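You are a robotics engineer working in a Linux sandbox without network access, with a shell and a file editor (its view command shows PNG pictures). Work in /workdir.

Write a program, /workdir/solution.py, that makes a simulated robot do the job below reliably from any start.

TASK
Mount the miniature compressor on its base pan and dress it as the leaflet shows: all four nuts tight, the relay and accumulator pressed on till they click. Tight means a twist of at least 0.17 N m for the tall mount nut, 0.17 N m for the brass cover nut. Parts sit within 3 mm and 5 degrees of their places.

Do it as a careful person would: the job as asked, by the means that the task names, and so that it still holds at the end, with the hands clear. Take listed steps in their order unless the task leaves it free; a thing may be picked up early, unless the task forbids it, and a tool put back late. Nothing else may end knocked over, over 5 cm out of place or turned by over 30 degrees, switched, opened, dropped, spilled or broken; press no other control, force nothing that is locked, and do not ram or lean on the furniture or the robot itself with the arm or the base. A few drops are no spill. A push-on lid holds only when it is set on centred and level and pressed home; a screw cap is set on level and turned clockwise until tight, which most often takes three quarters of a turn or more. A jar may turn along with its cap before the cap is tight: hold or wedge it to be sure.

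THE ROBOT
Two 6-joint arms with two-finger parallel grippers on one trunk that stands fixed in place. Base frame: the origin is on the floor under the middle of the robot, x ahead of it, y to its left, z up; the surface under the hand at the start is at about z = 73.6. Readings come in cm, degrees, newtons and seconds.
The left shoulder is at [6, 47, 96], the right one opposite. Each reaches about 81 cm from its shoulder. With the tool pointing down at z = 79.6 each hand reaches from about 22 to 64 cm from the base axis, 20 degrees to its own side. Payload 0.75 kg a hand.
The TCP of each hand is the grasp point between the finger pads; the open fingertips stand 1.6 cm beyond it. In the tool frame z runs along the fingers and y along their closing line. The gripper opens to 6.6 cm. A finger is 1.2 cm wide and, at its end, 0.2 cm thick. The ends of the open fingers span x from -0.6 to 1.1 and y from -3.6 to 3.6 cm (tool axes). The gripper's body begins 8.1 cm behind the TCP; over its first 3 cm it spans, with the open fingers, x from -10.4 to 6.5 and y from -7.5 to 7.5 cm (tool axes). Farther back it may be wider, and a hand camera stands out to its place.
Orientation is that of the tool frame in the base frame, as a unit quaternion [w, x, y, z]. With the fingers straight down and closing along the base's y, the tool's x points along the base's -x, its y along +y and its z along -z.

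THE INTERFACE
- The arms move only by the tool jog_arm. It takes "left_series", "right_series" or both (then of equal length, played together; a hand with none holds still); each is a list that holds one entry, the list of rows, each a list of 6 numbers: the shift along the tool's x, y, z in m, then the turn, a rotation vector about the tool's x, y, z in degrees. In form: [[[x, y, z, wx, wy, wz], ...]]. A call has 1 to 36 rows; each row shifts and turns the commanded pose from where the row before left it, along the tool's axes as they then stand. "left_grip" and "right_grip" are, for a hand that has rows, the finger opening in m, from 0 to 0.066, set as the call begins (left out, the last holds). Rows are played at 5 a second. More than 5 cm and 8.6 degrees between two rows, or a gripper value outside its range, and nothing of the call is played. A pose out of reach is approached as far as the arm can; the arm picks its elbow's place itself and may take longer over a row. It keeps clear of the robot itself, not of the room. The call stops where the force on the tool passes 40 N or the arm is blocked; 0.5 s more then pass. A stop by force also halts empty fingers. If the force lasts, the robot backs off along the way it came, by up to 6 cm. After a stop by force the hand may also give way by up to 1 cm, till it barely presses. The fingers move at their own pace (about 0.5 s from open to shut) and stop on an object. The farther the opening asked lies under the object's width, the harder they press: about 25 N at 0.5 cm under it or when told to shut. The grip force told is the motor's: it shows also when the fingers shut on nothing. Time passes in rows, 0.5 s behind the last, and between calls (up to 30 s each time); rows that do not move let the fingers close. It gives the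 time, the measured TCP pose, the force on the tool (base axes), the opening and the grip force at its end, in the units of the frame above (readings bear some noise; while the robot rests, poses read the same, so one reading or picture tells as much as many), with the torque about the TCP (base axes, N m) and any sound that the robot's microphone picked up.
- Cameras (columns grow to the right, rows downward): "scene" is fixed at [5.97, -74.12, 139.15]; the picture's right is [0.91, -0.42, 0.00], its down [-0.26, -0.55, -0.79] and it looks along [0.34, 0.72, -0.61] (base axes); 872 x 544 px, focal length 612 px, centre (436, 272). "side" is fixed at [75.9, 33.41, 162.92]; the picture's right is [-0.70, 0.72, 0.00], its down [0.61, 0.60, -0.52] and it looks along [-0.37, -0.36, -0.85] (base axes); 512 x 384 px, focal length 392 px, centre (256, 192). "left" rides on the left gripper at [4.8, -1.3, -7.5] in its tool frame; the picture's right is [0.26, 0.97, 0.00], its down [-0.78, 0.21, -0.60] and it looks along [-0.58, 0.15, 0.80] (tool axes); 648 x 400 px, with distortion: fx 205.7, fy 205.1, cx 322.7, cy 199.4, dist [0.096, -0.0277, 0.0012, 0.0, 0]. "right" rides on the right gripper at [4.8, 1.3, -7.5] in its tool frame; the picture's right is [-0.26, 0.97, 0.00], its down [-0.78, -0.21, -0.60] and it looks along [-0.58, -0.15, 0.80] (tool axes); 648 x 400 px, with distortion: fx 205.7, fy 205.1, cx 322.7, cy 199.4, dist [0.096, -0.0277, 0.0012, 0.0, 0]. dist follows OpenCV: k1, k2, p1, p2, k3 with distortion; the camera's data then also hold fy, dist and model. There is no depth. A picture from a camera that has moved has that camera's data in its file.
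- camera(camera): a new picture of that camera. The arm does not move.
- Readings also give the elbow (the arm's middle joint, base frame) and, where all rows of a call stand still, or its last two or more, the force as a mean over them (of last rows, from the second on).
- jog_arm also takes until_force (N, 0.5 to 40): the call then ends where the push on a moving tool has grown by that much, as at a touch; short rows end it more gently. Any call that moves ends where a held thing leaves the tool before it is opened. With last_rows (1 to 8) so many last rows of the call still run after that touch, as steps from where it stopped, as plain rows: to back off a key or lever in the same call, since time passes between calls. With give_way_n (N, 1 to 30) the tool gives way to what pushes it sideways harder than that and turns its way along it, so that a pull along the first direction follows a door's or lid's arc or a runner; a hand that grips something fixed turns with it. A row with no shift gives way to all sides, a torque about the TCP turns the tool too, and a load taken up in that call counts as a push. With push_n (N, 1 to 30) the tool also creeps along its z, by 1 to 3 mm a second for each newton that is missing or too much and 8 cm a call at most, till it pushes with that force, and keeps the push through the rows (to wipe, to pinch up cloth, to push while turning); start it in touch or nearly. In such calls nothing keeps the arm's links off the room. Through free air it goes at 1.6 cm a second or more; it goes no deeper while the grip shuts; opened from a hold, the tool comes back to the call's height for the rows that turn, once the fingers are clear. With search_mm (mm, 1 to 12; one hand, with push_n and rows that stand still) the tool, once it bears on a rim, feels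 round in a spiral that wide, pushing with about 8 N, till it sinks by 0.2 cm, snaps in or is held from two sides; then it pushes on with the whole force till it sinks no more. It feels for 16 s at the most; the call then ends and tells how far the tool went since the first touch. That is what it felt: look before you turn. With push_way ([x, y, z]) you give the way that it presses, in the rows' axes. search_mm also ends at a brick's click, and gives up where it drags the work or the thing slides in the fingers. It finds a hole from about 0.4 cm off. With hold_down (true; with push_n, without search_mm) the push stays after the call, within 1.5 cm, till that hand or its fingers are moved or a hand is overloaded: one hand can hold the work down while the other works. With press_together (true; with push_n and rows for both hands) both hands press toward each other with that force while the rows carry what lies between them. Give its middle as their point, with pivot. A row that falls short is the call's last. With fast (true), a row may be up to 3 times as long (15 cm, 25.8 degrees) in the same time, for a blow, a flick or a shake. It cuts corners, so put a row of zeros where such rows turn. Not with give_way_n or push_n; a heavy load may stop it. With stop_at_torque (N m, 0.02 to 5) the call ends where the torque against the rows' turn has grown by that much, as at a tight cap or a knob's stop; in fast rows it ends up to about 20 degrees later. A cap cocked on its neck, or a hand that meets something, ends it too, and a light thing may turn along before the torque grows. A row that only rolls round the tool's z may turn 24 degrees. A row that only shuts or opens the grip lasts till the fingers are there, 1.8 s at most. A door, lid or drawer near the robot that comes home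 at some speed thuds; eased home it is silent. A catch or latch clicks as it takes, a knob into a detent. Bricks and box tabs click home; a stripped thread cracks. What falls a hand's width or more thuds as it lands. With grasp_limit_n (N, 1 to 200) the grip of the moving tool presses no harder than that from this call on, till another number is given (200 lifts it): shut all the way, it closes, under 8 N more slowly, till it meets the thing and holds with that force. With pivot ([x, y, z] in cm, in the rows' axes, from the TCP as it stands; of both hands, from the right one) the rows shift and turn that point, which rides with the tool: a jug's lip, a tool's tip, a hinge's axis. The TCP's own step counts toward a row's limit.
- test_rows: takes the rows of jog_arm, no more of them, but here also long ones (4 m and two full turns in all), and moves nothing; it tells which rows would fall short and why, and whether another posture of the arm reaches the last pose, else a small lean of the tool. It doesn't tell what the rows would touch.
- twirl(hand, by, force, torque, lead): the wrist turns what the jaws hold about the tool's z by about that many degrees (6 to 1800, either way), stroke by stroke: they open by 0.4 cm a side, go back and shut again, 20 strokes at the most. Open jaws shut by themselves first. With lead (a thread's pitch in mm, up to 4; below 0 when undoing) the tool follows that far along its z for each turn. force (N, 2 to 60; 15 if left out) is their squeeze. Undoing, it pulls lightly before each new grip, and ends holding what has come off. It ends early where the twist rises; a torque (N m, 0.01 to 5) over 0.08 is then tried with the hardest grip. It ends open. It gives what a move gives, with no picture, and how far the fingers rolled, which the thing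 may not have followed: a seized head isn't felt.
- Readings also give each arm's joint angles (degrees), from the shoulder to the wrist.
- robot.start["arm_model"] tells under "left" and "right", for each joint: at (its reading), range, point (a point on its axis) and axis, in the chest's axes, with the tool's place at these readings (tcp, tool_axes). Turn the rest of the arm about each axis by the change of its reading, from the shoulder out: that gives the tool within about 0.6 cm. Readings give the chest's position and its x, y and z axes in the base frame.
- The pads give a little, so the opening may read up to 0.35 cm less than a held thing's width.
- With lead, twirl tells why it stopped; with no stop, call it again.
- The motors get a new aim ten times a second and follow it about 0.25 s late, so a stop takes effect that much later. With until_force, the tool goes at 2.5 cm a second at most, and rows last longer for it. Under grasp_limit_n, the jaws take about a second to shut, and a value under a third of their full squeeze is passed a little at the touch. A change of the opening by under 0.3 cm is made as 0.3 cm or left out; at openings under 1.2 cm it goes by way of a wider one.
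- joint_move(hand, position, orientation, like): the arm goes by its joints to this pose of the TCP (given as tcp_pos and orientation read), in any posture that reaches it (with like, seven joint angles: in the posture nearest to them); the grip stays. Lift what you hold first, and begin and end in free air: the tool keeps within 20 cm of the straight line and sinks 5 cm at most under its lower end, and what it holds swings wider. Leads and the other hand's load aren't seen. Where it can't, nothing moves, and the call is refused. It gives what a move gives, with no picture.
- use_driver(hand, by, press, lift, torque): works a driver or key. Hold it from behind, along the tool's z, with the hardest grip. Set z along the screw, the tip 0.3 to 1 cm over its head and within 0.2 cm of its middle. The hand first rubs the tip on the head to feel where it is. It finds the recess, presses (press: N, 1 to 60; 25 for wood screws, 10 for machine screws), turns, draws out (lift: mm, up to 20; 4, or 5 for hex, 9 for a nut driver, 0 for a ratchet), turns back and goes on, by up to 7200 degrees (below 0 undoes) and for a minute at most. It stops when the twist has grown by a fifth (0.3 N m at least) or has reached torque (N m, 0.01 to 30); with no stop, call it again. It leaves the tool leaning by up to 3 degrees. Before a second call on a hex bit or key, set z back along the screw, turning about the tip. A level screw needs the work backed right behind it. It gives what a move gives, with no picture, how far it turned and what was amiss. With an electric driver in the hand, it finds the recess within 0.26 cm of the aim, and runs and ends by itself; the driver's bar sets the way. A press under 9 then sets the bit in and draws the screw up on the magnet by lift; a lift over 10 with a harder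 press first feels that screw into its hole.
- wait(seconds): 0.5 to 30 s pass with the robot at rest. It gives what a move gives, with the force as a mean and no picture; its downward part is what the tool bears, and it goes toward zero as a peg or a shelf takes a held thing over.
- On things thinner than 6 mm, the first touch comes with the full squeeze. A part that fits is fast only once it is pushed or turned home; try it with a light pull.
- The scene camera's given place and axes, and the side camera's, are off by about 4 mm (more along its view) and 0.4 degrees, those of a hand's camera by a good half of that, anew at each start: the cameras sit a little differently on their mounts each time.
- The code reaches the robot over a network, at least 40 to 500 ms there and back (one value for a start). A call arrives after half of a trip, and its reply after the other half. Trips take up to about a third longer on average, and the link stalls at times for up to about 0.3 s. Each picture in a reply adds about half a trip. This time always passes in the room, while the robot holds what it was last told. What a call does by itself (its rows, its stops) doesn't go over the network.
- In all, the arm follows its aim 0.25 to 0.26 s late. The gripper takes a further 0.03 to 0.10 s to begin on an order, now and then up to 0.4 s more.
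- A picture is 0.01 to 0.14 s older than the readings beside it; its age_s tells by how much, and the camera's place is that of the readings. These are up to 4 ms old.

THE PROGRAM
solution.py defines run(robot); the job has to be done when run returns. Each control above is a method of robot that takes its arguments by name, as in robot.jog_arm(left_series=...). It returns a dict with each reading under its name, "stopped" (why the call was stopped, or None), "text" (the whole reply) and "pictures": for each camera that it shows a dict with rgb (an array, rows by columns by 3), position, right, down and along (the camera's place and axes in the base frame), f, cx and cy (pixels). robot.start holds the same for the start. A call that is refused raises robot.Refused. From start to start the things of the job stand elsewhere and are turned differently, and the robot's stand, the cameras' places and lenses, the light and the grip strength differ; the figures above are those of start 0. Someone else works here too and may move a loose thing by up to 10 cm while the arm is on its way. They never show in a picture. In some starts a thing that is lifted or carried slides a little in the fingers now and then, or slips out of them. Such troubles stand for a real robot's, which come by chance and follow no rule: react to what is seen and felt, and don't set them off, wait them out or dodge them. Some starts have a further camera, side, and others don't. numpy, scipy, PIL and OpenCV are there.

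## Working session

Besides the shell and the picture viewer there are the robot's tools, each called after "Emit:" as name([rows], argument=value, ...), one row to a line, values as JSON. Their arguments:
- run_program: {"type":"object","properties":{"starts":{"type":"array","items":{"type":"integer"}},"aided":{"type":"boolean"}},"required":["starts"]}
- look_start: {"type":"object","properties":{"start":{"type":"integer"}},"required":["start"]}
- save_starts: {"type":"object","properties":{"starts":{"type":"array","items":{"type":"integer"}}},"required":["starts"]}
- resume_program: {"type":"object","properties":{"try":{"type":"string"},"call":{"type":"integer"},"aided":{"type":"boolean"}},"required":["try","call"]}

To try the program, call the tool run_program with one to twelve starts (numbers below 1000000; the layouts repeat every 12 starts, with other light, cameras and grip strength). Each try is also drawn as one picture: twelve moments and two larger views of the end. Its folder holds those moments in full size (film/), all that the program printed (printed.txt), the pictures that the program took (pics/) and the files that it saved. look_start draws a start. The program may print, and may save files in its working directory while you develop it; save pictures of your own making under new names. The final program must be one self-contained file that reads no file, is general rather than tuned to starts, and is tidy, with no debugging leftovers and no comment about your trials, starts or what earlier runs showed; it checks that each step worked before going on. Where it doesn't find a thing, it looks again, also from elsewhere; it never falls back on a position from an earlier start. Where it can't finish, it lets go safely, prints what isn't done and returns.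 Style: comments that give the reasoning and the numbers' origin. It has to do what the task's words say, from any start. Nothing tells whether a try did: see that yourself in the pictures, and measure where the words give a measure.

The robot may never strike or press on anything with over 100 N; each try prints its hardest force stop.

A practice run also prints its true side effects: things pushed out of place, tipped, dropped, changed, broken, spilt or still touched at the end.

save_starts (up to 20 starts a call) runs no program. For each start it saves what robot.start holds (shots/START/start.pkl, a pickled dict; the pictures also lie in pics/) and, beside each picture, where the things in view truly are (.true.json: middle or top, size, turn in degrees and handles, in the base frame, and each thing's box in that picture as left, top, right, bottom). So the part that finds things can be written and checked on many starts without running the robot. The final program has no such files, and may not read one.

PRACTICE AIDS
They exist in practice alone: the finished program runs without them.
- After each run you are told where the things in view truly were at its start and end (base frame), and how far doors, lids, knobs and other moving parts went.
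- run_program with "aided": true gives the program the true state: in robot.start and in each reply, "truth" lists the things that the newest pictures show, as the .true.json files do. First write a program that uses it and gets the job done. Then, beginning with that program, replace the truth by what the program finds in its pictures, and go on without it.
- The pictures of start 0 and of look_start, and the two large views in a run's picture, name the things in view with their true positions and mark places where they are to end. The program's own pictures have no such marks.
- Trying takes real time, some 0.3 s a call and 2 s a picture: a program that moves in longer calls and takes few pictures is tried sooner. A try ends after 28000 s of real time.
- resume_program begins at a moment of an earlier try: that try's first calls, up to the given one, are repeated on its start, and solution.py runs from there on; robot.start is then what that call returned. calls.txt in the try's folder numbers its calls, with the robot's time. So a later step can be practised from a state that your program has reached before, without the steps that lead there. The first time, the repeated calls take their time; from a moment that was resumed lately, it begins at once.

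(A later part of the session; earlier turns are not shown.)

```bash
cd /workdir && cat src/80_assembly.py | sed -n 1,330p
```

```text
# ---------------------------------------------------------------------------------------------
# The leaflet's steps.
# ---------------------------------------------------------------------------------------------

class Step:
    """One part's way into its seat, which is given in the frame of the pan or of the compressor.
    entry is the height above the seat at which part and seat first meet, catch that at which the
    part waits to be screwed or pressed home. From drop cm above that it gets there by itself. aside
    keeps it off the centre stud on its way down."""

    def __init__(self, kind, on_pan, seat, entry, catch=0.0, drop=0.35, most_lean=35, aside=(0, 0, 0)):
        self.kind, self.on_pan, self.seat = kind, on_pan, pose(None, seat)
        self.entry, self.catch, self.drop, self.most_lean, self.aside = entry, catch, drop, most_lean, np.array(aside)


STUDS = STUD_CIRCLE + FEET
STEPS = [*[Step(MOUNT, True, stud + 2.1 * UP, 4.5, drop=2.3) for stud in STUDS],
         Step(COMPRESSOR, True, STUD_CIRCLE + 3.1 * UP, 2.6, most_lean=56),
         *[Step(BUSH, True, stud + 4.1 * UP, 2.4, drop=1.0) for stud in STUDS],
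         *[Step(TALL_NUT, True, stud + 6.2 * UP, 1.0, 0.55, drop=0.9, most_lean=2) for stud in STUDS[::-1]],
         Step(ACCUMULATOR, False, (*SOCKET, 6.4), 1.05, 0.15, most_lean=56),
         Step(PROTECTOR, False, (*POCKET, 8.7), 0.75, 0.1, most_lean=25, aside=(0, -0.6, 0)),
         Step(RELAY, False, (*POST, 8.85), 0.7, 0.46, most_lean=25, aside=(0, 0.6, 0)),
         Step(COVER, False, (0, 0, 9.3), 2.1, drop=0.7),
         Step(BRASS_NUT, False, (0, 0, 11.6), 1.0, 0.5, drop=0.9, most_lean=2)]
BENEATH = {COMPRESSOR: [MOUNT], BUSH: [COMPRESSOR], TALL_NUT: [BUSH], COVER: [PROTECTOR, RELAY], BRASS_NUT: [COVER]}
# Where the pan can be gripped (along its front rim and by its studs), and the middle of its weight.
PAN_HANDLES = np.vstack([slab([0.15 - PAN_HALF[0]], range(-9, 6, 2), [PAN_RIM + 0.25]), STUDS + 4.5 * UP])
PAN_MIDDLE = np.array([0, 2.2, 0])
# Points of the pan that have to be over the board, or it tips on its skids when the accumulator is pressed.
PAN_BEARING = np.array([[-2, -10.5, 0], [-2, 10.5, 0], [-5.5, 0, 0]])
LIFTING_REACH = 56   # how far from its shoulder a leaning hand can lift the compressor
HOVER = 2.2          # the height above the entry from which a seat is last looked at
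ROLL_END = 160.0     # the wrist's roll is used this far either way
TIGHT = 0.245        # N m: the task's 0.17, and four times the scatter of a mean of three readings
# Where the fingertips press on a part that clicks home: their height on it, and their opening.
PRESS_POINTS = {RELAY: (1.05, 0.8), ACCUMULATOR: (2.9, 1.2)}
NUTS = (TALL_NUT, BRASS_NUT)
TRIES = 6            # how often a step is begun before the job is given up


class Job(Hands):
    def __init__(self, robot):
        super().__init__(robot)
        self.unmoved = []    # parts that could not be got out of the pan's way
        self.placed = {}     # for each step, the arm that has put a part in its seat, and that part
        self.done = set()    # the steps that have been seen to be right

    # The pan's place. A nut can be turned only with the tool upright, which an arm manages to
    # about 59 cm from its shoulder, and so the pan has to be drawn nearer.

    def reach_for_nuts(self, T):
        """For the pan at T, how much farther the better placed arm could reach over its studs."""
        nuts = apply(T, [*(STUDS + 6.2 * UP), STUD_CIRCLE + 14.7 * UP])
        wrists = nuts + (WRIST_TO_TCP + 2 + HOVER + 1) * UP
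        return max(60.0 - np.linalg.norm(wrists - arm.chain.shoulder, axis=1).max() for arm in self.arms)

    def wishes(self):
        """What may be asked of the pan's pose, the most first; each gives the cm to spare. Where no
        one place suits the nuts and the arm next to the compressor, the compressor goes in first, as
        near to that arm as may be. Where no one draw brings the nuts into reach, the pan zigzags
        between the arms toward the left one, on whose side no post is in the way."""
        for compressor in self.room.loose(COMPRESSOR):
            def within(reach, T):
                return reach - norm((apply(T, STUD_CIRCLE) - self.nearer_arm(compressor.at).chain.shoulder)[:2])

            return [lambda T: min(within(LIFTING_REACH + 2, T), self.reach_for_nuts(T)),
                    *(functools.partial(within, LIFTING_REACH + more) for more in (3, 7, 10))]

        def leftward(gain, T):
            return (T - self.room.pan.T)[:3, 3] @ self.room.board.T[:3, 1] - gain

        return [self.reach_for_nuts, *(functools.partial(leftward, gain) for gain in (7, 4, 1))]

    def from_edge(self, T):
        """How much nearer to the board's front edge the pan could stand."""
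        return apply(inverse(self.room.board.T) @ T, PAN_BEARING)[:, 0].min() + BOARD_HALF[0]

    def in_the_way(self, workplace):
        return [part for part in self.room.loose() if part not in self.unmoved and not self.room.over_pan(part.at)
                and self.room.obstructs(part.kind, part.T, workplace)]

    def drawn(self, handle, way):
        """The pan's pose once a handle is drawn along a way. Its middle swings in behind the handle
        like a trailer; 8 cm is the radius at which a plate of its size rubs."""
        T = self.room.pan.T
        lever = T[:3, :3] @ ((handle - PAN_MIDDLE) * [1, 1, 0])
        before = math.radians(wrap(heading(way) - heading(lever)))
        after = 2 * math.atan(math.tan(before / 2) * math.exp(-norm(way) * norm(lever) / (8 ** 2 + norm(lever) ** 2)))
        return shifted(T, way) @ pose(rot_z(math.degrees(before - after)), handle) @ pose(None, -handle)

    def pan_grip(self, arm, handle, way, cleared=()):
        """(cost, tool pose) of the best grip by which to draw a handle along a way."""
        pan = self.room.pan

        def extra_cost(arm, tool):
            if handle[2] < 3.0 and abs(tool[:3, 1] @ pan.T[:3, 0]) < 0.99:
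                return math.inf
            # Across the fingers' closing line only friction holds.
            return 3 * (1 - (tool[:3, 1] @ unit(way)) ** 2) + strain(arm, shifted(tool, way))

        stance = Stance(HANDLE, pan.T @ pose(None, handle), Space(self.room, cleared), [arm], extra_cost=extra_cost)
        return stance.best_tool(arm, HANDLE.holds[stance.costs.argmin()])

    def plan_draw(self, wish):
        """(workplace, arm, handle, way) that meets a wish with the least drawing, turning and clearing, or None."""
        room, plans = self.room, []
        # The board's right end is left to the compressor as long as that is loose.
        across = np.arange(-6 if room.loose(COMPRESSOR) else -22, 26.1)
        for place in apply(room.board.T, slab(np.arange(-8, 4.1), across, [0])):
            way = place - room.pan.at
            if wish(shifted(room.pan.T, way)) < -2:
                continue
            for handle, arm in itertools.product(PAN_HANDLES, self.arms):
                # The waist is too soft to shove the pan sideways, so an arm moves it in line with its shoulder.
                aslant = 90 - abs(90 - angle(way[:2], (arm.chain.shoulder - apply(room.pan.T, handle) - way / 2)[:2]))
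                T = self.drawn(handle, way)
                if aslant < 30 and self.from_edge(T) > 0 and wish(T) > 1:
                    plans.append((0.6 * norm(way) + 0.3 * abs(rotvec(inverse(room.board.T) @ T)[2]) + (aslant / 15) ** 2,
                                  T, arm, handle, way))
        fixed = np.vstack([room.holder] + [apply(part.T, part.shape.skin) for part in self.unmoved])
        best = math.inf, None
        for cost, T, *draw in sorted(plans, key=lambda plan: plan[0]):
            if cost < best[0] and room.leeway(fixed, T, 1.5).min() > -0.7:
                cleared = self.in_the_way(T)
                cost += 2 * sum(part.kind.span for part in cleared)
                if cost < best[0] - 1:
                    best = min(best, (cost + self.pan_grip(*draw, cleared)[0], (T, *draw)), key=lambda plan: plan[0])
        return best[1]

    def to_clear(self):
        """The loose parts in the pan's way, and those in the compressor's: once the pan is near, there
        may be no room left to pass them to the other hand."""
        parts = self.in_the_way(self.room.workplace)
        for compressor in self.room.loose(COMPRESSOR):
            arm = self.nearer_arm(compressor.at)
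            beyond = norm((compressor.at - arm.chain.shoulder)[:2]) - LIFTING_REACH
            parts += self.plan_slide(arm, compressor, (beyond + 1.5) * (beyond > 0))[1]
        return [part for part in parts if part not in self.unmoved]

    def clear_way(self):
        """Move those parts, the big ones first. It ends at one that cannot be moved."""
        for _ in range(20):
            parts = self.to_clear()
            if not parts:
                return
            movable = next((part for part in sorted(parts, key=lambda part: -part.kind.span) if self.next_leg(part)), None)
            part = movable or parts[0]
            part = self.locate(part.kind, part)
            if part in self.to_clear():
                if self.next_leg(part):
                    self.put_aside(part)
                elif not movable:
                    self.unmoved.append(part)
                    return
        raise Trouble("the pan's way could not be cleared")

    def draw_pan(self, arm, handle, way):
        pan = self.room.pan
        self.sight(arm, pan)
        tool = self.pan_grip(arm, handle, way)[1]
        if tool is None:
            raise Trouble("there is no room to grip the pan")
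        # As deep as may be; the corner of a leaning fingertip is lower than its middle.
        tool = shifted(tool, (0.9 * abs(tool[2, 0]) - 0.25) * UP)
        arm.set_opening(2.4)
        self.travel(arm, backed_off(tool, 5))
        self.close_in(arm, tool, 5)
        arm.squeeze()
        # It slides at about 17 N, for which the soft joints need some 4 cm of lead. The lead is
        # kept in the joints' own terms, from how far they still trail. The aim's height gives way
        # to the vertical force, from before the start: pressed down, the pan would not slide.
        lead, rise, count = np.zeros(6), 0.0, math.ceil(norm(way) / 1.5)
        for number in range(-2, count + 5):
            goal = arm.joints_for(shifted(tool, np.clip(number / count, 0, 1) * way + rise * UP))
            start, end = arm.command, arm.holding(goal) + lead
            arm.play([start + share * (end - start) for share in np.linspace(0.2, 1, 5)])
            log("   drawn", arm.miss(tool), arm.force, arm.opening)
            if arm.stopped or arm.opening < 0.1 or arm.miss(tool) @ unit(way) > norm(way) - 0.3:
                break
            lead += 0.6 * (goal - arm.q) * (number > 0)
            rise += 0.04 * (arm.force[2] + 2)
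        if arm.stopped:
            self.room.barred.append(tool)
        self.room.move(pan, self.drawn(handle, arm.miss(tool) * [1, 1, 0]))
        arm.rest()
        arm.regain_command()
        arm.set_opening(2.4)
        arm.glide(backed_off(arm.tool, 6), 0.6)

    def bring_pan_near(self):
        room = self.room
        for _ in range(14):
            room.workplace = room.pan.T
            for wish in self.wishes():
                # Once work has begun, the reserve in the reach takes up the pan's small shifts.
                if wish(room.pan.T) > (-0.3 if self.placed else 0.3):
                    return
                plan = self.plan_draw(wish)
                if plan:
                    break
            else:
                break
            room.workplace, *draw = plan
            log("DRAW", draw[0].hand, *draw[1:], apply(inverse(self.room.board.T), self.room.workplace[:3, 3]), rotvec(inverse(self.room.board.T) @ self.room.workplace)[2], [part.kind.name for part in self.in_the_way(self.room.workplace)])
            # The pan is drawn only right after a look over the table, as something may have been put in its way.
            if self.to_clear():
                self.clear_way()
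            else:
                self.draw_pan(*draw)
                self.unmoved = []
            self.take_stock()
            log("PAN", apply(inverse(self.room.board.T), self.room.pan.at), rotvec(inverse(self.room.board.T) @ self.room.pan.T), wish(self.room.pan.T))
        self.unmoved = []
        raise Trouble("the pan could not be drawn into reach")

    # Seating a part

    def relocate(self, parent, views):
        """Note where the pan stands, from its own edges or from the mounted compressor's. A fit that
        is some degrees off still has a third of them, so one with under 45 % is tried from other turns."""
        spread = [0.5, 0.5, 0.2, 0.3, 0.3, 3]
        fit = self.refit(parent, views, spread, 1.0)
        if fit.support < 0.45:
            fit = max(fit, *(Fit(parent.shape, parent.T @ pose(rot_z(turn)), fit.sights).search((2, 2, 0), 0.25).refine(spread)
                             for turn in range(-8, 9, 2)), key=lambda fit: fit.support)
            log("  turned fit", fit.T[:3, 3] - parent.at, rotvec(inverse(parent.T) @ fit.T), fit.support)
        if fit.support < BELIEVED:
            self.stock_taken = False
            raise Trouble("the pan is not where it was")
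        self.room.move(self.room.pan, fit.T @ inverse(parent.T) @ self.room.pan.T)

    def sight(self, arm, parent):
        """Look at the pan or the compressor with the arm that is to work on it: what is left of that
        arm's errors is then the same in the looking and in the doing. Returns the views."""
        views = self.look_round(apply(parent.T, STUD_CIRCLE + 5 * UP if parent is self.room.pan else 7 * UP), None, 4, 18, arm)
        self.relocate(parent, views)
        return views

    def check_beneath(self, step, parent, views):
        """What a step is to cover still lies open, so it may have been moved since it was put there."""
        for earlier, (_, part) in self.placed.items():
            if part.kind in BENEATH.get(step.kind, ()) and norm((part.T - parent.T @ step.seat)[:2, 3]) < COMPRESSOR.span:
                fit = self.refit(part, views, [0.15, 0.15, 0.15, 2, 2, 1])
                if fit.count > 20 and fit.support < (BELIEVED if len(views) > 1 else REFUTED):
                    self.done.remove(earlier)
                    raise Trouble("the %s has left its seat" % part.kind.name)

    def goal(self, step, part, parent):
        def roll_used(arm, tool):
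            return abs(MIRROR[arm.hand] * arm.joints_for(tool)[5] + ROLL_END) / 20 if step.most_lean < 5 else 0

        return Stance(part.kind, parent.T @ step.seat, Space(self.room, [part]), self.arms, step.entry + HOVER,
                      step.most_lean, 0.9, roll_used)

    def fetch(self, step, parent):
        """Get a part for this step into a hand that can seat it, by way of the board if it has to
        change hands or be turned over. Returns that arm."""
        part = None
        for _ in range(8):
            part = self.locate(step.kind, part)
            goal = self.goal(step, part, parent)
            leg = self.open_leg(part, [goal])
            if not leg:
                continue
            start, arm, hold, end = leg
            if end is goal:
                self.check_beneath(step, parent, self.sight(arm, parent))
            self.take(arm, part, start, hold)
            if end is goal:
                return arm
            self.set_down(arm, end)
        raise Trouble("the %s does not get nearer to its place" % step.kind.name)

    def insert(self, arm, step, parent):
        """Lower the held part as far as it goes without force. Returns the tool's pose with the part
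        right home, and the part's foot in the tool frame."""
        part, kind = arm.held, step.kind

        def planned_tool():
            tool = self.goal(step, part, parent).best_tool(arm, arm.hold, 4 if kind in NUTS else 12)[1]
            if tool is None or (kind in NUTS and abs(arm.hold[0, 3]) > 0.27):
                raise Trouble("the %s has slid in the fingers" % kind.name)
            return tool

        self.travel(arm, shifted(planned_tool(), parent.T[:3, :3] @ step.aside + (step.entry + HOVER) * UP))
        for _ in range(3):
            views = [self.check_hold(arm)]
            planned_tool()
            fit = self.refit(parent, views, [0.06, 0.06, 0.02, 0.05, 0.05, 0.3])
            if fit.count > 45 and fit.support < REFUTED:
                raise Trouble("the seat of the %s is not where it was" % kind.name)
            self.check_beneath(step, parent, views)
            # One picture betters what four have shown only if it shows the seat's surroundings well.
            seat = (fit if fit.count > 60 and fit.support > 0.48 else parent).T @ step.seat
            if kind is not COMPRESSOR:
                seat[:3, :3] = swing(part.axis, seat[:3, 2] * np.sign(part.axis[2])) @ part.T[:3, :3]
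            tool = seat @ inverse(arm.hold)
            foot = apply(inverse(tool), seat[:3, 3] + kind.foot)
            arm.glide(shifted(tool, (step.entry + 0.55) * UP), 0.5)
            if not arm.settle(shifted(tool, (step.entry + 0.45) * UP), foot, 0.09 if kind.rubber else 0.06, 0.25):
                arm.lift(HOVER)
                break
            log("  above", arm.miss(tool, foot), truth(self, part.kind, part.at))
            if kind.rubber:
                # Rubber is held so lightly that it would slide in the fingers unfelt, so this is looked for.
                hold = arm.hold
                arm.lower(tool, foot, step.entry - 0.5)
                self.check_hold(arm)
                if norm(arm.hold[:3, 3] - hold[:3, 3]) < 0.3 and angle(arm.hold[:3, 2], hold[:3, 2]) < 10:
                    arm.lower(tool, foot, 0.3)
            elif arm.lower(tool, foot, step.catch - 0.3) > step.catch + 0.2 and kind not in NUTS:
                log("  stuck", arm.miss(tool, foot), arm.force, truth(self, part.kind, part.at))
                arm.pause(2, push_n=9, search_mm=2.5, push_way=(-arm.tool[2, :3]).tolist())
            miss = arm.miss(tool, foot)
            log("  lowered", miss, arm.force, truth(self, part.kind, part.at))
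            self.check_grip(arm)
            if kind is ACCUMULATOR:
                # It is held far from its foot, so a rim may have levered it aside.
                self.check_hold(arm)
            askew = angle((tool @ arm.hold)[:3, 2], seat[:3, 2]) > 7 and not kind.rubber
            if miss[2] < step.catch + step.drop and norm(miss[:2]) < 0.45 and not askew:
                return shifted(tool, miss * [0.5, 0.5, 0]), foot
            arm.rest()
            arm.lift(step.entry + 1.2 - miss[2])
        raise Trouble("the %s does not go into its seat" % kind.name)

    def confirm(self, arm, part, step, parent, proud):
        """See that the part sits where it should, or up to proud cm higher."""
        def sits(fit, within):
```

```bash
cd /workdir && cat src/80_assembly.py | sed -n 330,600p
```

```text
        def sits(fit, within):
            miss = fit.T[:3, 3] - part.at
            miss[2] -= np.clip(miss[2], 0, proud)
            return fit.support > BELIEVED and norm(miss) < within and angle(fit.T[:3, 2], part.axis) < 25 * within

        if not sits(self.refit(part, [arm.look()], [0.2, 0.2, 0.1, 4, 4, 1]), 0.22):
            views = self.look_round(apply(part.T, part.kind.middle), part, 4, 14, arm)
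            self.relocate(parent, views)
            sights = self.room.sights(views, part, radius=part.kind.height + step.entry)
            fit = max((Fit(part.shape, shifted(part.T, rise * UP), sights).refine(LOOSE)
                       for rise in np.arange(0, step.entry + 0.4, 0.4)), key=lambda fit: fit.gain)
            log("  confirm", fit.T[:3, 3] - part.at, angle(fit.T[:3, 2], part.axis), fit.support, fit.gain, snap(fit))
            if not sits(fit, 0.32):
                part.T, part.parent = fit.T, None
                del self.placed[step]
                raise Trouble("the %s does not sit in its place" % part.kind.name)

    # Pressing home

    @property
    def clicked(self):
        return any(arm.clicked for arm in self.arms)

    def press_till_click(self, arm, tool, point, pushes):
        for push in pushes:
            arm.press(tool, point, push)
            log("   press", push, arm.miss(tool, point), arm.force, arm.clicked)
            if arm.stopped or self.clicked:
                break
        arm.rest()
        arm.regain_command()

    def press_from_above(self, arm, part):
        """Press on the part's top with the fingertips. They can push harder than a grip, which
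        slips at 25 N, and leave the part free to stand straight. Returns the arm that has done it:
        the given one, if that reaches."""
        height, opening = PRESS_POINTS[part.kind]
        tip = np.array([PAD[0], 0, FINGERTIP])

        def best_tool():
            stance = Stance(part.kind, part.T, Space(self.room, [part]), [arm], slack=opening - 2 * part.kind.radius)
            return stance.best_tool(arm, pose(rot_y(180), tip) @ pose(None, -height * UP))[1]

        if best_tool() is None:
            arm = self.other(arm)
            self.sight(arm, part.parent)
        tool = best_tool()
        if tool is None:
            raise Trouble("the %s cannot be pressed from above" % part.kind.name)
        self.travel(arm, shifted(tool, 3 * UP))
        arm.set_opening(opening)
        arm.glide(shifted(tool, (part.kind.height / 2 - height + 0.5) * UP), 0.5)
        arm.settle(shifted(tool, (part.kind.height / 2 - height + 0.4) * UP), tip)
        arm.lower(tool, tip, -0.5)
        self.press_till_click(arm, tool, tip, (15, 20, 24, 28, 31, 34))
        arm.glide(shifted(tool, 3.5 * UP), 0.5)
        arm.set_opening(3.5)
        return arm

    # Screwing on

    def roll_to(self, arm, roll, **options):
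        arm.roll(roll - MIRROR[arm.hand] * arm.command[5], **options)

    def start_thread(self, arm, step, parent):
        """Turn the nut under a light push, then draw the barely closed fingers off it. A nut that
        has taken the thread stays behind; a firm pull would shift the pan."""
        nut = arm.held
        tool, foot = self.insert(arm, step, parent)
        arm.press(tool, foot, 4)
        self.roll_to(arm, ROLL_END, pace=12, grasp_limit_n=15)
        arm.rest()
        log("  turned", arm.miss(tool, foot), arm.force, arm.moment, truth(self, nut.kind, nut.at))
        arm.pause(grasp_limit_n=3)
        arm.lift(2.0)
        arm.pause(2)
        log("  pulled", arm.miss(tool), arm.force, arm.opening, truth(self, nut.kind, nut.at))
        if arm.opening > 2 * nut.kind.radius - 0.4:
            arm.pause(grasp_limit_n=7)
            raise Trouble("the %s does not take the thread" % nut.kind.name)
        arm.held = None

    def centre_on(self, arm, nut, step):
        """Find the nut between the open fingers, and the pan by it. The two pictures are half a turn of
        the wrist apart, which cancels the errors in the camera's place. Returns how proud of its seat the
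        nut stands, or None if it is not there."""
        arm.rest()
        views = []
        for roll in (90, -90):
            self.roll_to(arm, roll)
            views.append(arm.look())
        seat = nut.parent.T @ step.seat
        nut.T = shifted(seat, step.catch / 2 * UP)
        fit = self.refit(nut, views, [0.3, 0.3, 0.45, 0.5, 0.5, 1], 0.9)
        nut.T, shift = seat, fit.T[:3, 3] - seat[:3, 3]
        log("  centre", shift, truth(self, nut.kind, nut.at))
        if fit.support < BELIEVED:
            return None
        # Of its height, up to the whole thread is the nut's own; the rest is the arm's error.
        proud = np.clip(shift[2], 0, step.catch)
        self.room.move(self.room.pan, shifted(self.room.pan.T, shift - proud * UP))
        return proud

    def pull_tight(self, arm, grips):
        """Turn in small steps with the full grip, as long as that holds. Once the nut bears, the twist
        grows by about 0.01 N m a degree. Returns whether the nut is tight."""
        twists, best = [0.0, 0.0], 0.0
        while grips() and len(twists) < (37 if max(twists) > 0.1 else 10):
            arm.roll(2.0, still=3)
            twists.append(-arm.moment @ arm.chain.forward(arm.q)[:3, 2])
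            best = max(best, np.mean(twists[-3:]))
            log("   twist", truth(self, TALL_NUT if arm.tool[2, 3] < self.room.board.at[2] + 11 else BRASS_NUT, arm.tool[:3, 3]), arm.q[5], arm.opening, arm.moment, twists[-1])
            # A strong grip is used for some more margin; a weak one slips before that.
            if best > TIGHT + 0.04 or (best > TIGHT and twists[-1] < 0.7 * best):
                break
        return best > TIGHT

    def tighten(self, arm, nut, step):
        """Run the nut down with a light grip, which slips at about 0.1 N m, and pull it tight. That
        takes six turns of 1 mm. Returns whether it is tight."""
        wide, origin, proud = 2 * nut.kind.radius + 0.8, np.zeros(3), step.catch

        def aim(rise=0.0):
            # The fingertips reach only 8 mm down the nut, so that the gripper's slide swings clear of the centre stud.
            R = arm.tool[:3, :3]
            return pose(swing(R[:, 2], -nut.axis) @ R, nut.at + (nut.kind.height / 2 + proud + FINGERTIP - 0.8 + rise) * UP)

        def gets_to_nut():
            # The hand may sink as its joints' leads are taken off, and is then raised again.
            for _ in range(3):
                if not arm.settle(aim(), origin, 0.12, 0.25):
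                    return False
                arm.rest(aim())
                if abs(arm.miss(aim(), origin)[2]) < 0.3:
                    break
            return True

        def grips():
            return abs(arm.opening + 0.1 - 2 * nut.kind.radius) < 0.3 and norm(arm.miss(aim(), origin)[:2]) < 0.4

        if norm(arm.miss(aim(), origin)) > 3:
            self.travel(arm, pose(rot_z(heading(nut.at - arm.chain.shoulder)) @ rot_y(180), aim(1.8)[:3, 3]))
        snug = False
        for stroke in range(14):
            arm.set_opening(wide)
            if stroke == 0 or snug:
                seen = self.centre_on(arm, nut, step) if arm.settle(aim(0.6), origin, 0.2, 0.4) else None
                if seen is None:
                    return False
                proud = min(proud, seen)
            self.roll_to(arm, -ROLL_END)
            if not gets_to_nut():
                return False
            log("  stroke", stroke, arm.miss(aim(), origin), arm.force, truth(self, nut.kind, nut.at))
            arm.squeeze(FULL_GRIP if snug else 11)
            if snug and self.pull_tight(arm, grips):
                return True
            if grips():
                self.roll_to(arm, ROLL_END, pace=ROW_ROLL if stroke < 4 else 12, grasp_limit_n=11, stop_at_torque=0.07)
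            snug, proud = arm.stopped or stroke > 5 or not grips(), max(0.0, proud - 0.09)
            log("   ran", arm.q[5], arm.moment, arm.opening, arm.stopped, arm.miss(aim(), origin))
        return False

    # The steps

    def place(self, step, parent):
        """Bring the step's part into its seat and leave it there."""
        self.bring_pan_near()
        for part in self.room.loose():
            if step.kind in (MOUNT, COMPRESSOR) and part.kind is not step.kind and self.room.over_pan(part.at) and self.next_leg(part):
                self.put_aside(self.locate(part.kind, part))
        arm = self.fetch(step, parent)
        part = arm.held
        arm.clicked = self.other(arm).clicked = False
        try:
            if part.kind in NUTS:
                self.start_thread(arm, step, parent)
            else:
                tool, foot = self.insert(arm, step, parent)
                if step.catch:
                    self.press_till_click(arm, tool, foot, (10, 14, 18))
                self.let_go(arm, 0.9)
        except Trouble as trouble:
            log("  trouble over the seat", trouble)
            # What leaves the fingers over its seat may have stayed there, which is looked at next.
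            if norm(((arm.tool @ arm.hold) - parent.T @ step.seat)[:2, 3]) > 1 or not self.has_lost(arm):
                raise
            self.let_go(arm, 2 * part.kind.radius)
        part.T, part.parent = parent.T @ step.seat, parent
        self.placed[step] = arm, part

    def open_steps(self):
        return [step for step in STEPS if step not in self.done]

    def mount_next(self):
        step = self.open_steps()[0]
        parent = self.room.pan if step.on_pan else next(part for part in self.room.parts if part.kind is COMPRESSOR)
        if step in self.placed:
            self.sight(self.placed[step][0], parent)
        else:
            self.place(step, parent)
        (arm, part), fast = self.placed[step], True
        if part.kind in NUTS:
            fast = self.tighten(arm, part, step)
            arm.rest()
            arm.set_opening(2 * part.kind.radius + 0.8)
            arm.glide(backed_off(arm.tool, 3.5), 0.6)
        elif part.kind in PRESS_POINTS:
            if not self.clicked:
                self.confirm(arm, part, step, parent, step.catch)
                arm = self.press_from_above(arm, part)
            fast = self.clicked
        self.confirm(arm, part, step, parent, 0.0 if fast else step.catch)
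        if not fast:
            raise Trouble("the %s does not get %s" % (part.kind.name, "tight" if part.kind in NUTS else "to click"))
        self.done.add(step)
        print("Step %d of %d: the %s is in place." % (STEPS.index(step) + 1, len(STEPS), part.kind.name))
        log("MOUNTED", part.kind.name, part.at, truth(self, part.kind, part.at))

    def attempt(self, action, *arguments):
        """Do something; after trouble, empty the hands and begin it again from a fresh look. Pictures
        that show too little to compute with (ValueError) count as trouble too."""
        for tries_left in range(TRIES - 1, -1, -1):
            try:
                for arm in self.arms:
                    self.empty_hand(arm)
                if self.room.pan and not self.stock_taken:
                    self.take_stock()
                return action(*arguments)
            except (Trouble, self.robot.Refused, ValueError) as trouble:
                log("TROUBLE", trouble, "" if isinstance(trouble, Trouble) else traceback.format_exc())
                if not tries_left:
                    raise Trouble(trouble) from trouble
                print("Trying again, as %s." % trouble)

    def withdraw(self):
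        """Take the hands clear. What cannot be carried to a free spot is lowered where it is."""
        try:
            for arm in self.arms:
                if self.room.pan:
                    self.attempt(self.park, arm)
        except Trouble:
            for arm in self.arms:
                if arm.held:
                    arm.lower(arm.tool, PAD, -30)
                    self.let_go(arm)


def run(robot):
    job = Job(robot)
    try:
        job.attempt(job.complete_kit, job.attempt(job.explore))
        job.attempt(job.bring_pan_near)
        # A step comes up again if its part leaves the seat, so there is room for some more.
        for _ in range(len(STEPS) + 6):
            if job.open_steps():
                job.attempt(job.mount_next)
    except Trouble as trouble:
        print("Stopped, as %s." % trouble)
    job.withdraw()
    lacking = ", ".join(step.kind.name for step in job.open_steps())
    print("Not mounted: %s." % lacking if lacking else "The compressor is mounted and dressed.")
```

```bash
cd /workdir && cat src/70_hands.py | sed -n 1,260p
```

```text
# ---------------------------------------------------------------------------------------------
# Going about the room, looking at things, taking them and setting them down.
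# ---------------------------------------------------------------------------------------------

# Joint angles that hold a hand high and to its own side, out of the other's way.
PARK = np.array([-10.0, -15.0, 100.0, 0.0, 95.0, 0.0])
# Joint angles from which a hand's camera overlooks the table from 20 cm or more above it. Every
# joint varies among them, so that the calibration can tell the joints' errors apart.
OUTLOOKS = np.array([[-6, -8, 108, 10, 62, -25], [1, -5, 114, 11, 96, 6], [4, 14, 80, -8, 78, 5],
                     [25, -10, 105, 0, 80, 20], [15, -5, 115, 22, 48, 65], [30, -11, 120, 4, 50, 145],
                     [45, 19, 71, -15, 100, 124], [45, 16, 88, 20, 52, 75], [55, 28, 52, -8, 108, 45],
                     [58, 27, 74, -32, 88, 15], [26, 18, 79, 18, 95, -55], [52, 14, 80, -15, 62, -75],
                     [55, 10, 104, -45, 66, -105], [35, -15, 122, 5, 40, -145], [18, -5, 114, -4, 99, -66]], float)


def joint_line(a, b):
    """Rows from one posture to another, at about 15 cm a second."""
    count = math.ceil(np.abs((b - a) / [3.0, 3.0, 4.0, 5.0, 5.0, 7.0]).max())
    return [a + share * (b - a) for share in eased(count)]


class Hands:
    def __init__(self, robot):
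        self.robot, self.room = robot, Room()
        self.arms = [Arm(robot, hand) for hand in HANDS]
        self.stock_taken = True    # false once something has fallen or may have been pushed

    def other(self, arm):
        return self.arms[arm is self.arms[0]]

    def nearer_arm(self, place):
        return min(self.arms, key=lambda arm: norm(place - arm.chain.shoulder))

    # Going about

    def way_to(self, arm, goal):
        """Joint readings along the lowest arch to the goal that keeps clear of everything. Low,
        because a part may slip from the fingers. Its ends may be close to things; the clearance
        has to grow with the distance from them."""
        space = Space(self.room, [arm.held])
        load = [solid.at(arm.hold) for solid in arm.held.shape.solids] if arm.held else []
        ends = [arm.tool, arm.tool_at(goal)]
        gaps = [space.clearance(end, arm.opening, load) for end in ends]

        def lack(q):
            T = arm.tool_at(q)
            needs = [0.7 * gap - 0.1 + 0.2 * norm((T - end)[:2, 3]) + 0.01 * norm(rotvec(inverse(end) @ T))
                     for end, gap in zip(ends, gaps)]
            gap = space.clearance(T, arm.opening, load)
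            return min(1.5 + arm.weight / 10, *needs) - gap if gap > min(0.3, *gaps) - 0.2 else math.inf

        def line(a, b):
            return joint_line(a, b) if np.abs(b - a).max() > 0.3 else []

        def raised(end, height, slant):
            way = UP + slant * unit((arm.chain.shoulder - end[:3, 3]) * [1, 1, 0])
            return np.clip(arm.joints_for(shifted(end, way * max(0.0, height - end[2, 3]))), JOINT_LOW - 3, JOINT_HIGH + 3)

        narrow = []
        for slants, lift in itertools.product(((0, 0), (0, 0.6), (0.6, 0), (0.6, 0.6)), (0, 2, 4, 7, 10, 14, 19, 25)):
            up, down = (raised(end, lift + min(ends[0][2, 3], ends[1][2, 3]), slant) for end, slant in zip(ends, slants))
            # Far out the shoulder cannot raise the compressor, so it does all its raising first.
            top = up + np.array([0, -1, 1, 0, 0, 0]) * max(0.0, up[1] - down[1]) * bool(arm.weight and arm.overreach(ends[1]))
            rising, way = line(arm.q, up), line(up, top) + line(top, down) + line(down, goal)
            narrow.append((max(map(lack, rising * bool(slants[0]) + way), default=0), rising + way or [goal]))
            if narrow[-1][0] <= 0:
                break
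        lacking, way = min(narrow, key=lambda option: option[0])
        if lacking == math.inf:
            self.room.barred.append(ends[1])
            raise Trouble("there is no free way for the %s hand" % arm.hand)
        return way

    def go(self, arm, way, **options):
        arm.follow(way, **options)
        if arm.stopped:
            arm.lift(4)
            self.room.barred.append(arm.tool_at(way[-1]))
            self.stock_taken = False
            raise Trouble("the %s hand was stopped on its way" % arm.hand)

    def park(self, arm):
        if np.abs(arm.q - PARK).max() > 5:
            self.go(arm, self.way_to(arm, PARK))

    def travel(self, arm, T):
        self.park(self.other(arm))
        self.go(arm, self.way_to(arm, np.clip(arm.joints_for(T), JOINT_LOW - 4, JOINT_HIGH + 3)))

    # Looking

    def survey(self):
        """Pictures of the whole table, from one hand after the other. Both begin and end parked."""
        views = []
        for arm in self.arms:
            for outlook in OUTLOOKS:
                self.go(arm, joint_line(arm.q, outlook) + [outlook] * 2, opening=FULLY_OPEN)
                views.append(arm.look())
            self.go(arm, joint_line(arm.q, PARK))
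        return views

    def explore(self):
        """Calibrate the arms and find the kit. Returns what may be the parts that are not clearly seen."""
        for arm in self.arms:
            arm.restate(PARK)
        room, views = Room(), self.survey()
        features = [Features(view) for view in views]
        for gate in (8, 1, 0.4):
            spots = calibrate(self.arms, features, gate)
        room.board = find_board(views, spots)
        room.pan = find_pan(room, views)
        room.clutter = find_clutter(room, spots)
        self.room = room
        return find_parts(room, views, trusted=20)

    def complete_kit(self, candidates):
        """Look from near at the likeliest of what may be a lacking part, till none is lacking."""
        self.stock_taken = False
        for _ in range(12):
            part = next(filter(self.room.admit, candidates), None)
            if part:
                candidates.remove(part)
                self.inspect(part)
        self.stock_taken = True

    def take_stock(self):
        """Look over the table again, and find anew whatever is no longer in its place."""
        room = self.room
        for arm in self.arms:
            self.park(arm)
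        views = self.survey()
        fit = self.refit(room.pan, views, [1, 1, 0.05, 0.1, 0.1, 3], 1.5)
        room.move(room.pan, (fit if fit.support > BELIEVED else find_pan(room, views)).T)
        doubted = [part for part in room.loose() if Fit(part.shape, part.T, nearest_sights(room, part.kind, part.at, views, part))
                   .refine(LOOSE).support < BELIEVED]
        log("DOUBTED", [part.kind.name for part in doubted])
        room.forget(*doubted)
        self.complete_kit(find_parts(room, views, doubted=doubted))

    def viewpoints(self, arm, centre, distance, subject):
        """(strain, tool pose, line of sight) for poses from which this hand's camera sees centre."""
        space, options = Space(self.room), []
        screens = [solid.at(thing.T) for thing in self.room.things([subject]) for solid in thing.shape.solids]
        outward = rot_z(heading(centre - arm.chain.shoulder))
        # While a part is unaccounted for, the hand keeps higher than any that lies about.
        margin = 1.5 if self.stock_taken else 3.5
        for lean, roll, off_axis in itertools.product((0, 25, 50), range(-135, 136, 45), (5, 30)):
            R = outward @ rot_y(180 - lean) @ rot_z(roll)
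            sight = R @ rot_y(-off_axis)[:, 2]
            eye = centre - distance * sight
            tool = pose(R, eye - R @ arm.mount[:3, 3])
            cost = strain(arm, tool) + 20 * self.room.mishaps(tool, 3)
            if (cost < math.inf and sight[2] < -0.45 and space.clearance(tool, FULLY_OPEN) > margin
                    and not (subject and hidden((centre - subject.kind.radius * sight)[None], eye, screens, 0.0)[0])):
                options.append((cost, tool, sight))
        return options

    def look_round(self, centre, subject=None, count=3, distance=15.0, arm=None):
        """Pictures of a place from sides as different as the hand can reach."""
        arm = arm or self.nearer_arm(centre)
        options = []
        for farther in (0, 2, 5, 9, 16):
            options += self.viewpoints(arm, centre, distance + farther, subject)
            # Lines of sight that scatter by 0.25 radians give the depth well enough.
            if len(options) >= count + 2 and (farther > 5 or norm(np.std([option[2] for option in options], axis=0)) > 0.25):
                break
        chosen = max(itertools.combinations(options[::1 + len(options) // 22], min(count, len(options))),
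                     key=lambda group: min((norm(a[2] - b[2]) for a, b in itertools.combinations(group, 2)), default=0)
                     - 0.05 * sum(option[0] for option in group))
        tools, views = [option[1] for option in chosen], []
        while tools:
            tools.sort(key=lambda tool: -np.abs(arm.joints_for(tool) - arm.q).sum())
            self.travel(arm, tools.pop())
            if arm.opening < FULLY_OPEN - 0.3:
                arm.set_opening(FULLY_OPEN)
            views.append(arm.look())
        return views

    def refit(self, thing, views, spread, reach=0.45, axes=np.eye(3)):
        """A thing's fit near where it is thought to be. Other edges may mimic its own, so a fit
        farther off has to be clearly the better one."""
        sights = self.room.sights(views, thing)
        fit = Fit(thing.shape, thing.T, sights).refine(spread, 0.15, axes)
        moved = Fit(thing.shape, thing.T, sights).search(np.minimum(reach, 2 * np.array(spread[:3])), 0.15, axes)
        distance = norm(moved.T[:3, 3] - thing.at)
        if distance and moved.refine(spread, max(0.15, reach / 4), axes).support > fit.support + 0.07 * distance / reach:
            fit = moved
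        log("  refit", thing.kind.name if thing.kind else "pan", (fit.T[:3, 3] - thing.at) @ axes, rotvec(fit.T[:3, :3] @ thing.T[:3, :3].T) @ axes, fit.support, fit.count, snap(fit))
        return fit

    def inspect(self, part):
        """Look at a loose part from near, to know just how it rests. Returns whether it is there; if
        not, it is forgotten."""
        room, kind, place = self.room, part.kind, apply(part.T, part.kind.middle)
        views = self.look_round(place, part, 4, min(21, 11.5 + 1.5 * kind.span))
        sights = room.sights(views, part)
        if kind is COMPRESSOR:
            fit = fit_compressor(Fit(CORE, part.T, sights).search((0.9, 0.9, 0), 0.3).refine(LOOSE))
        else:
            fit = max(fit_part(room, kind, place, 0.9, sights), Fit(part.shape, part.T, sights).refine(LOOSE),
                      key=lambda fit: fit.gain)
        log("INSPECT", kind.name, fit.T[:3, 3], fit.T[:3, 3] - part.at, angle(fit.T[:3, 2], UP), fit.support, fit.gain, snap(fit), keep(self, part, views), truth(self, kind, fit.T[:3, 3]))
        if kind in PALE_KINDS and fit.support < 0.5:
            rivals = {rival: fit_part(room, rival, place, 0.9, sights) for rival in PALE_KINDS}
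            rival = max(rivals, key=lambda rival: rivals[rival].support)
            if rivals[rival].support > max(fit.support + 0.1, BELIEVED):
                # If that makes one too many of the rival's kind, all of them are to be found anew.
                room.forget(part, *([] if room.lacks(rival) else room.loose(rival)))
                room.admit(Thing(rival.shape, rivals[rival].T, rival))
                return False
        # Chrome mirrors the board and shows few of its edges, so they are counted rather than their share.
        if fit.gain < 11:
            room.forget(part)
            return False
        if kind is PROTECTOR:
            tell_ends_apart(fit)
        # What stands nearly flat stands quite flat.
        flat = self.room.board.axis * np.sign(fit.T[2, 2])
        part.T = pose(swing(fit.T[:3, 2], flat) @ fit.T[:3, :3], fit.T[:3, 3]) if angle(fit.T[:3, 2], flat) < 7 else fit.T
        return True

    def locate(self, kind, part=None):
        """A loose part of a kind, seen from near: the given one, unless it is gone."""
        for looks_left in (2, 1, 0):
            if part not in self.room.parts:
                part = min(self.room.loose(kind), key=lambda part: norm(part.at - self.room.pan.at), default=None)
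            if part and self.inspect(part):
                return part
            if looks_left:
                self.take_stock()
        raise Trouble("no loose %s was found" % kind.name)

    def has_lost(self, arm):
        arm.pause(6)
        return arm.opening < 0.5

    def check_grip(self, arm):
        # The pads give by 1 to 2 mm.
        if abs(arm.opening + 0.15 - arm.held.kind.width(arm.hold)) > 0.45:
            raise Trouble("the %s is not in the fingers" % arm.held.kind.name)

    def check_hold(self, arm):
        """See how the part sits in the fingers, since it may slide at any time. Returns the view."""
        self.check_grip(arm)
        part, view = arm.held, arm.look()
        part.T = view.tool @ arm.hold
        fit = self.refit(part, [view], [0.3, 0.05, 0.3, 2, 8, 2], 0.6, view.tool[:3, :3])
        if fit.support < BELIEVED:
            raise Trouble("the %s does not sit in the fingers as it should" % part.kind.name)
        # One picture misjudges the part's distance by up to 1.5 mm, and its tilt by up to 5 degrees
        # (a long part's by 2). So while nothing has slid, these are kept as the part was taken.
        sight, shift = unit(part.at - view.eye), fit.T[:3, 3] - part.at
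        slid = norm(np.cross(shift, sight)) > 0.15 or angle(fit.T[:3, 2], part.axis) > (6 if part.kind.height < 4 else 2.5)
        if not slid:
            arm.depth_error = np.clip(shift @ sight, -0.15, 0.15)
        part.T = pose((fit if slid or part.kind is COMPRESSOR else part).T[:3, :3], fit.T[:3, 3] - arm.depth_error * sight)
        arm.hold = inverse(view.tool) @ part.T
        log("  hold", slid, part.at, angle(part.axis, UP), truth(self, part.kind, part.at))
        return view
```

```bash
cd /workdir && cat src/70_hands.py | sed -n 260,480p
```

```text
    # Taking and setting down

    def close_in(self, arm, tool, standoff):
        """Bring the open fingers round a thing, correcting once half way in."""
        arm.glide(backed_off(tool, 0.55 * standoff), 0.8)
        if arm.settle(backed_off(tool, 0.55 * standoff), within=0.2, within_height=0.4):
            arm.glide(shifted(tool, 0.1 * UP), 0.5)
            if arm.settle(tool, within=0.1, within_height=0.15):
                log("  take miss", arm.miss(tool))
                return
        arm.glide(backed_off(tool, standoff), 0.8)
        self.room.barred.append(tool)
        raise Trouble("the %s hand does not get to its grip" % arm.hand)

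    def slides(self, arm, part, nearer):
        """(cost, way, the loose parts on it, its lane) for each way by which the compressor can be slid
        so much nearer to an arm. At a pinch, half of the reserve in the arm's strength is used up."""
        room, outline = self.room, apply(part.T, part.shape.skin)
        inward = unit((arm.chain.shoulder - part.at) * [1, 1, 0])
        obstacles = {thing: apply(thing.T, thing.shape.skin) for thing in room.things([part])} | {room.board: room.holder}

        def gaps(points):
            tree = spatial.cKDTree(points[:, :2])
            return {thing: tree.query(theirs[:, :2])[0].min() for thing, theirs in obstacles.items()}

        before = gaps(outline)
        for short, aslant in itertools.product((0, min(nearer, 0.75)), range(-40, 41, 10)):
            way = rot_z(aslant) @ inward * (nearer - short) / math.cos(math.radians(aslant))
            lane = np.vstack([outline + share * way for share in np.linspace(0, 1, 12)])
            met = [thing for thing, gap in gaps(lane).items() if gap < min(1.1, before[thing] - 0.1)]
            on_board = (np.abs(apply(inverse(room.board.T), part.at + way)[:2]) < BOARD_HALF - BODY_RADIUS).all()
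            if (on_board or nearer == short) and all(thing in room.loose() for thing in met):
                crowding = -min(0, room.leeway(outline + way, room.workplace).min() + 1.5)
                yield norm(way) + 10 * len(met) + 20 * crowding + 60 * short, way, met, lane

    def plan_slide(self, arm, part, nearer):
        """(way, the loose parts on it) of the best slide. Its lane is then kept free."""
        options = list(self.slides(arm, part, nearer))
        if not options:
            raise Trouble("the compressor stands too far out to be lifted")
        _, way, met, self.room.lane = min(options, key=lambda option: option[0])
        return way, met

    def take(self, arm, part, stance, hold):
        kind, tool = part.kind, stance.best_tool(arm, hold)[1]
        grip = inverse(part.T) @ tool
        arm.set_opening(opening_for(kind, hold))
        self.travel(arm, backed_off(tool, kind.standoff))
        fit = self.refit(part, [arm.look()], [0.3, 0.3, 0.03, 0.3, 0.3, 2])
        if fit.support < BELIEVED or norm(fit.T[:3, 3] - part.at) > 0.8:
            raise Trouble("the %s is not where it was" % kind.name)
        slide = self.plan_slide(arm, part, arm.overreach(tool))[0] if kind is COMPRESSOR else np.zeros(3)
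        part.T = fit.T
        self.close_in(arm, part.T @ grip, kind.standoff)
        arm.hold, arm.depth_error = inverse(arm.tool) @ part.T, 0.0
        arm.hold[1, 3] = 0.0
        arm.squeeze(8 if kind.rubber else FULL_GRIP)
        if norm(slide) > 0.5:
            arm.glide(shifted(arm.tool, slide + UP), 0.4, shifted(arm.tool, UP), free=False)
            log("  slid", slide, arm.miss(tool), arm.overreach(arm.tool), arm.force)
        arm.held, arm.taken_from = part, shifted(part.T, arm.miss(part.T @ grip) * [1, 1, 0])
        arm.lift(2.0)
        self.check_hold(arm)

    def let_go(self, arm, slack=1.4):
        """Open the fingers and draw them back."""
        part, tool = arm.held, arm.tool
        part.T, arm.held = tool @ arm.hold, None
        arm.rest()
        arm.set_opening(min(FULLY_OPEN, arm.opening + 0.15 + slack))
        arm.glide(backed_off(tool, part.kind.standoff), 0.6)

    def set_down(self, arm, stance):
        arm.held.stopovers.append(stance.T)
        tool = stance.best_tool(arm, arm.hold, 10)[1]
        if tool is None:
            raise Trouble("the %s has turned in the fingers" % arm.held.kind.name)
        self.travel(arm, shifted(tool, 2.0 * UP))
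        arm.glide(shifted(tool, 0.7 * UP), 0.5)
        height = arm.lower(tool, PAD, 0.05 if arm.held.kind.rubber else -0.3)
        log("  set down", height)
        self.let_go(arm)

    def surroundings(self, part, passing):
        """A search tree of the points, as seen from above, that a part to be set down has to keep off."""
        room = self.room
        points = [room.clutter, room.holder] + [apply(thing.T, thing.shape.skin) for thing in room.things([part, room.board])]
        if not passing and room.loose(COMPRESSOR) not in ([], [part]):
            points.append(room.lane)
        return spatial.cKDTree(np.vstack(points)[:, :2])

    def free_spots(self, part, passing):
        """Places with room round them, on the board or on the table by its left end: some that both
        hands reach, and some near each. A part that is only passing may also stand in the pan, or where
        the pan or the compressor are to go."""
        room, span = self.room, part.kind.radius if part.kind is ACCUMULATOR else part.kind.span
        own = np.array(slab(np.arange(-12, 12.1, 1.5), np.arange(-33, 48.1, 1.5), [0]))
        on_board = (np.abs(own[:, :2]) < BOARD_HALF - min(span, 4) - 1).all(1)
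        spots = apply(room.board.T, own)
        spots[:, 2] = room.ground(spots)
        free = self.surroundings(part, passing).query(spots[:, :2])[0] - span
        if not passing:
            free = np.minimum(free, room.leeway(spots, room.workplace) + 1.2 - span)
        usable = (free > 1.5) & (on_board | (own[:, 1] > BOARD_HALF[1] + span + 3))
        reaches = np.array([np.linalg.norm((spots - arm.chain.shoulder)[:, :2], axis=1) for arm in self.arms])
        chosen = []
        for reach in (reaches.max(0), *reaches):
            # The arms are handiest from 40 to 54 cm before their shoulders.
            worth = np.where(usable, np.minimum(free, 5.0) + 1.5 * on_board - 0.5 * np.maximum(0, np.abs(reach - 47) - 7), -np.inf)
            for _ in range(3):
                for spot in chosen:
                    worth[np.linalg.norm(spots - spot, axis=1) < 4] = -np.inf
                if worth.max() > -np.inf:
                    chosen.append(spots[worth.argmax()])
        return chosen

    def stops(self, part, lying, passing):
        """Stances in which a part can be set down on its way. The accumulator cannot stand."""
        kind, space = part.kind, Space(self.room, [part])
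        if lying:
            rests = [pose(rot_z(yaw) @ rot_y(90), kind.radius * UP) for yaw in range(0, 360, 45) if kind is not COMPRESSOR]
        elif kind is COMPRESSOR:
            rests = [pose(rot_z(yaw)) for yaw in range(0, 360, 30)]
        else:
            flips = (0, 180) if part.axis[2] < -0.5 and not kind.rubber else (0,)
            rests = [pose(rot_x(flip), -kind.foot) for flip in flips if kind is not ACCUMULATOR]

        def stop(T):
            # A part that has been here before did not get on from here.
            visits = sum(norm((T - U)[:3, 3]) < 2.5 and angle(T[:3, 2], U[:3, 2]) < 20 for U in part.stopovers)
            # It never lands quite as planned, so more reach is asked than taking it needs.
            return Stance(kind, T, space, self.arms, 3.5, 53, extra_cost=lambda arm, tool: 2 * visits, passing=passing)

        poses = [pose(self.room.board.T[:3, :3], spot) @ rest for spot in self.free_spots(part, passing) for rest in rests]
        surroundings = self.surroundings(part, passing)
        return [stop(T) for T in poses if surroundings.query(apply(T, kind.shape.skin)[:, :2])[0].min() > 0.7
                and (passing or not self.room.obstructs(kind, T, self.room.workplace))]

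    def next_leg(self, part, goals=None):
        """(start, arm, hold, end) of the next move toward one of the goals; without goals, toward any
        spot where it can stay. None if there is none. Only if nothing else will do is a part laid on its
        side, where it may roll, or left to ride in the pan while that is drawn."""
        @functools.lru_cache(maxsize=None)
        def boxed_in(arm, nearer):
            return part.kind is COMPRESSOR and not any(self.slides(arm, part, nearer))

        room = self.room
        start = Stance(part.kind, part.T, Space(room, [part]), self.arms, reserve=0.0,
                       extra_cost=lambda arm, tool: 20 * boxed_in(arm, math.ceil(arm.overreach(tool) / 0.7) * 0.7))
        stops, leg = [], None
        for lying, passing in itertools.product((False, True), repeat=2):
            if not leg:
                stops += self.stops(part, lying, passing)
                leg = cheapest_route(start, goals or [stop for stop in stops if not stop.passing], stops)
        if not (leg or goals or room.over_pan(part.at)):
            leg = cheapest_route(start, [stop for stop in stops if room.over_pan(stop.T[:3, 3])], stops)
        log(*(["LEG", part.kind.name, part.at, leg[0].hand, leg[1][:3, 2], "goal" if leg[2] in (goals or ()) else "stop", leg[2].T[:3, 3], leg[2].T[:3, 2], "cpu", time.process_time()] if leg else ["NO LEG", part.kind.name, part.at]))
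        return leg and (start, *leg)

    def open_leg(self, part, goals=None):
        """The next leg. If another part stands in its way, that is moved instead, and None returned."""
        leg = self.next_leg(part, goals)
        if not leg:
            return self.make_room(part)
        start, arm, hold, _ = leg
        tool = start.best_tool(arm, hold)[1]
        if part.kind is COMPRESSOR:
            for other in self.plan_slide(arm, part, arm.overreach(tool))[1]:
                return self.put_aside(self.locate(other.kind, other))
        return leg

    def put_aside(self, part):
        """Carry a part to where it can stay."""
        for _ in range(5):
            leg = self.open_leg(part)
            if not leg:
                return
            start, arm, hold, stop = leg
            self.take(arm, part, start, hold)
            self.set_down(arm, stop)
            if not stop.passing or (self.room.over_pan(part.at) and not self.next_leg(part)):
                return
            part = self.locate(part.kind, part)

    def make_room(self, part):
        """Move away the nearest neighbour of a part that the fingers cannot get at."""
        for other in sorted(self.room.loose(), key=lambda other: norm(other.at - part.at) - other.kind.span):
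            if other is not part and norm(other.at - part.at) < other.kind.span + part.kind.span + 5 and self.next_leg(other):
                return self.put_aside(self.locate(other.kind, other))
        raise Trouble("the fingers cannot get at the %s" % part.kind.name)

    def empty_hand(self, arm):
        """After trouble: put down what the hand still holds."""
        part = arm.held
        if part and self.has_lost(arm):
            self.room.forget(part)
            arm.held, self.stock_taken = None, False
            arm.lift(part.kind.standoff)
        elif part:
            def cost(stop):
                own, tool = stop.best_tool(arm, arm.hold, 10)
                return own if tool is None else own + arm.weight * max(0.0, arm.overreach(arm.tool) - arm.overreach(tool))

            back = Stance(part.kind, arm.taken_from, Space(self.room, [part]), self.arms)
            for lying, passing in itertools.product((False, True), repeat=2):
                stop = min(self.stops(part, lying, passing) + [back] * passing, key=cost, default=None)
                if stop and cost(stop) < math.inf:
                    return self.set_down(arm, stop)
            # It cannot rest as it is held, so it is lowered till it touches, let go and found again.
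            tool = min((pose(rot_z(heading(spot - arm.chain.shoulder)) @ rot_y(180), spot + 2 * UP)
                        for spot in self.free_spots(part, True) or [arm.taken_from[:3, 3]]), key=lambda tool: strain(arm, tool))
            self.travel(arm, shifted(tool, (part.kind.span + 3) * UP))
            arm.lower(tool, PAD, -0.4)
            self.let_go(arm)
```

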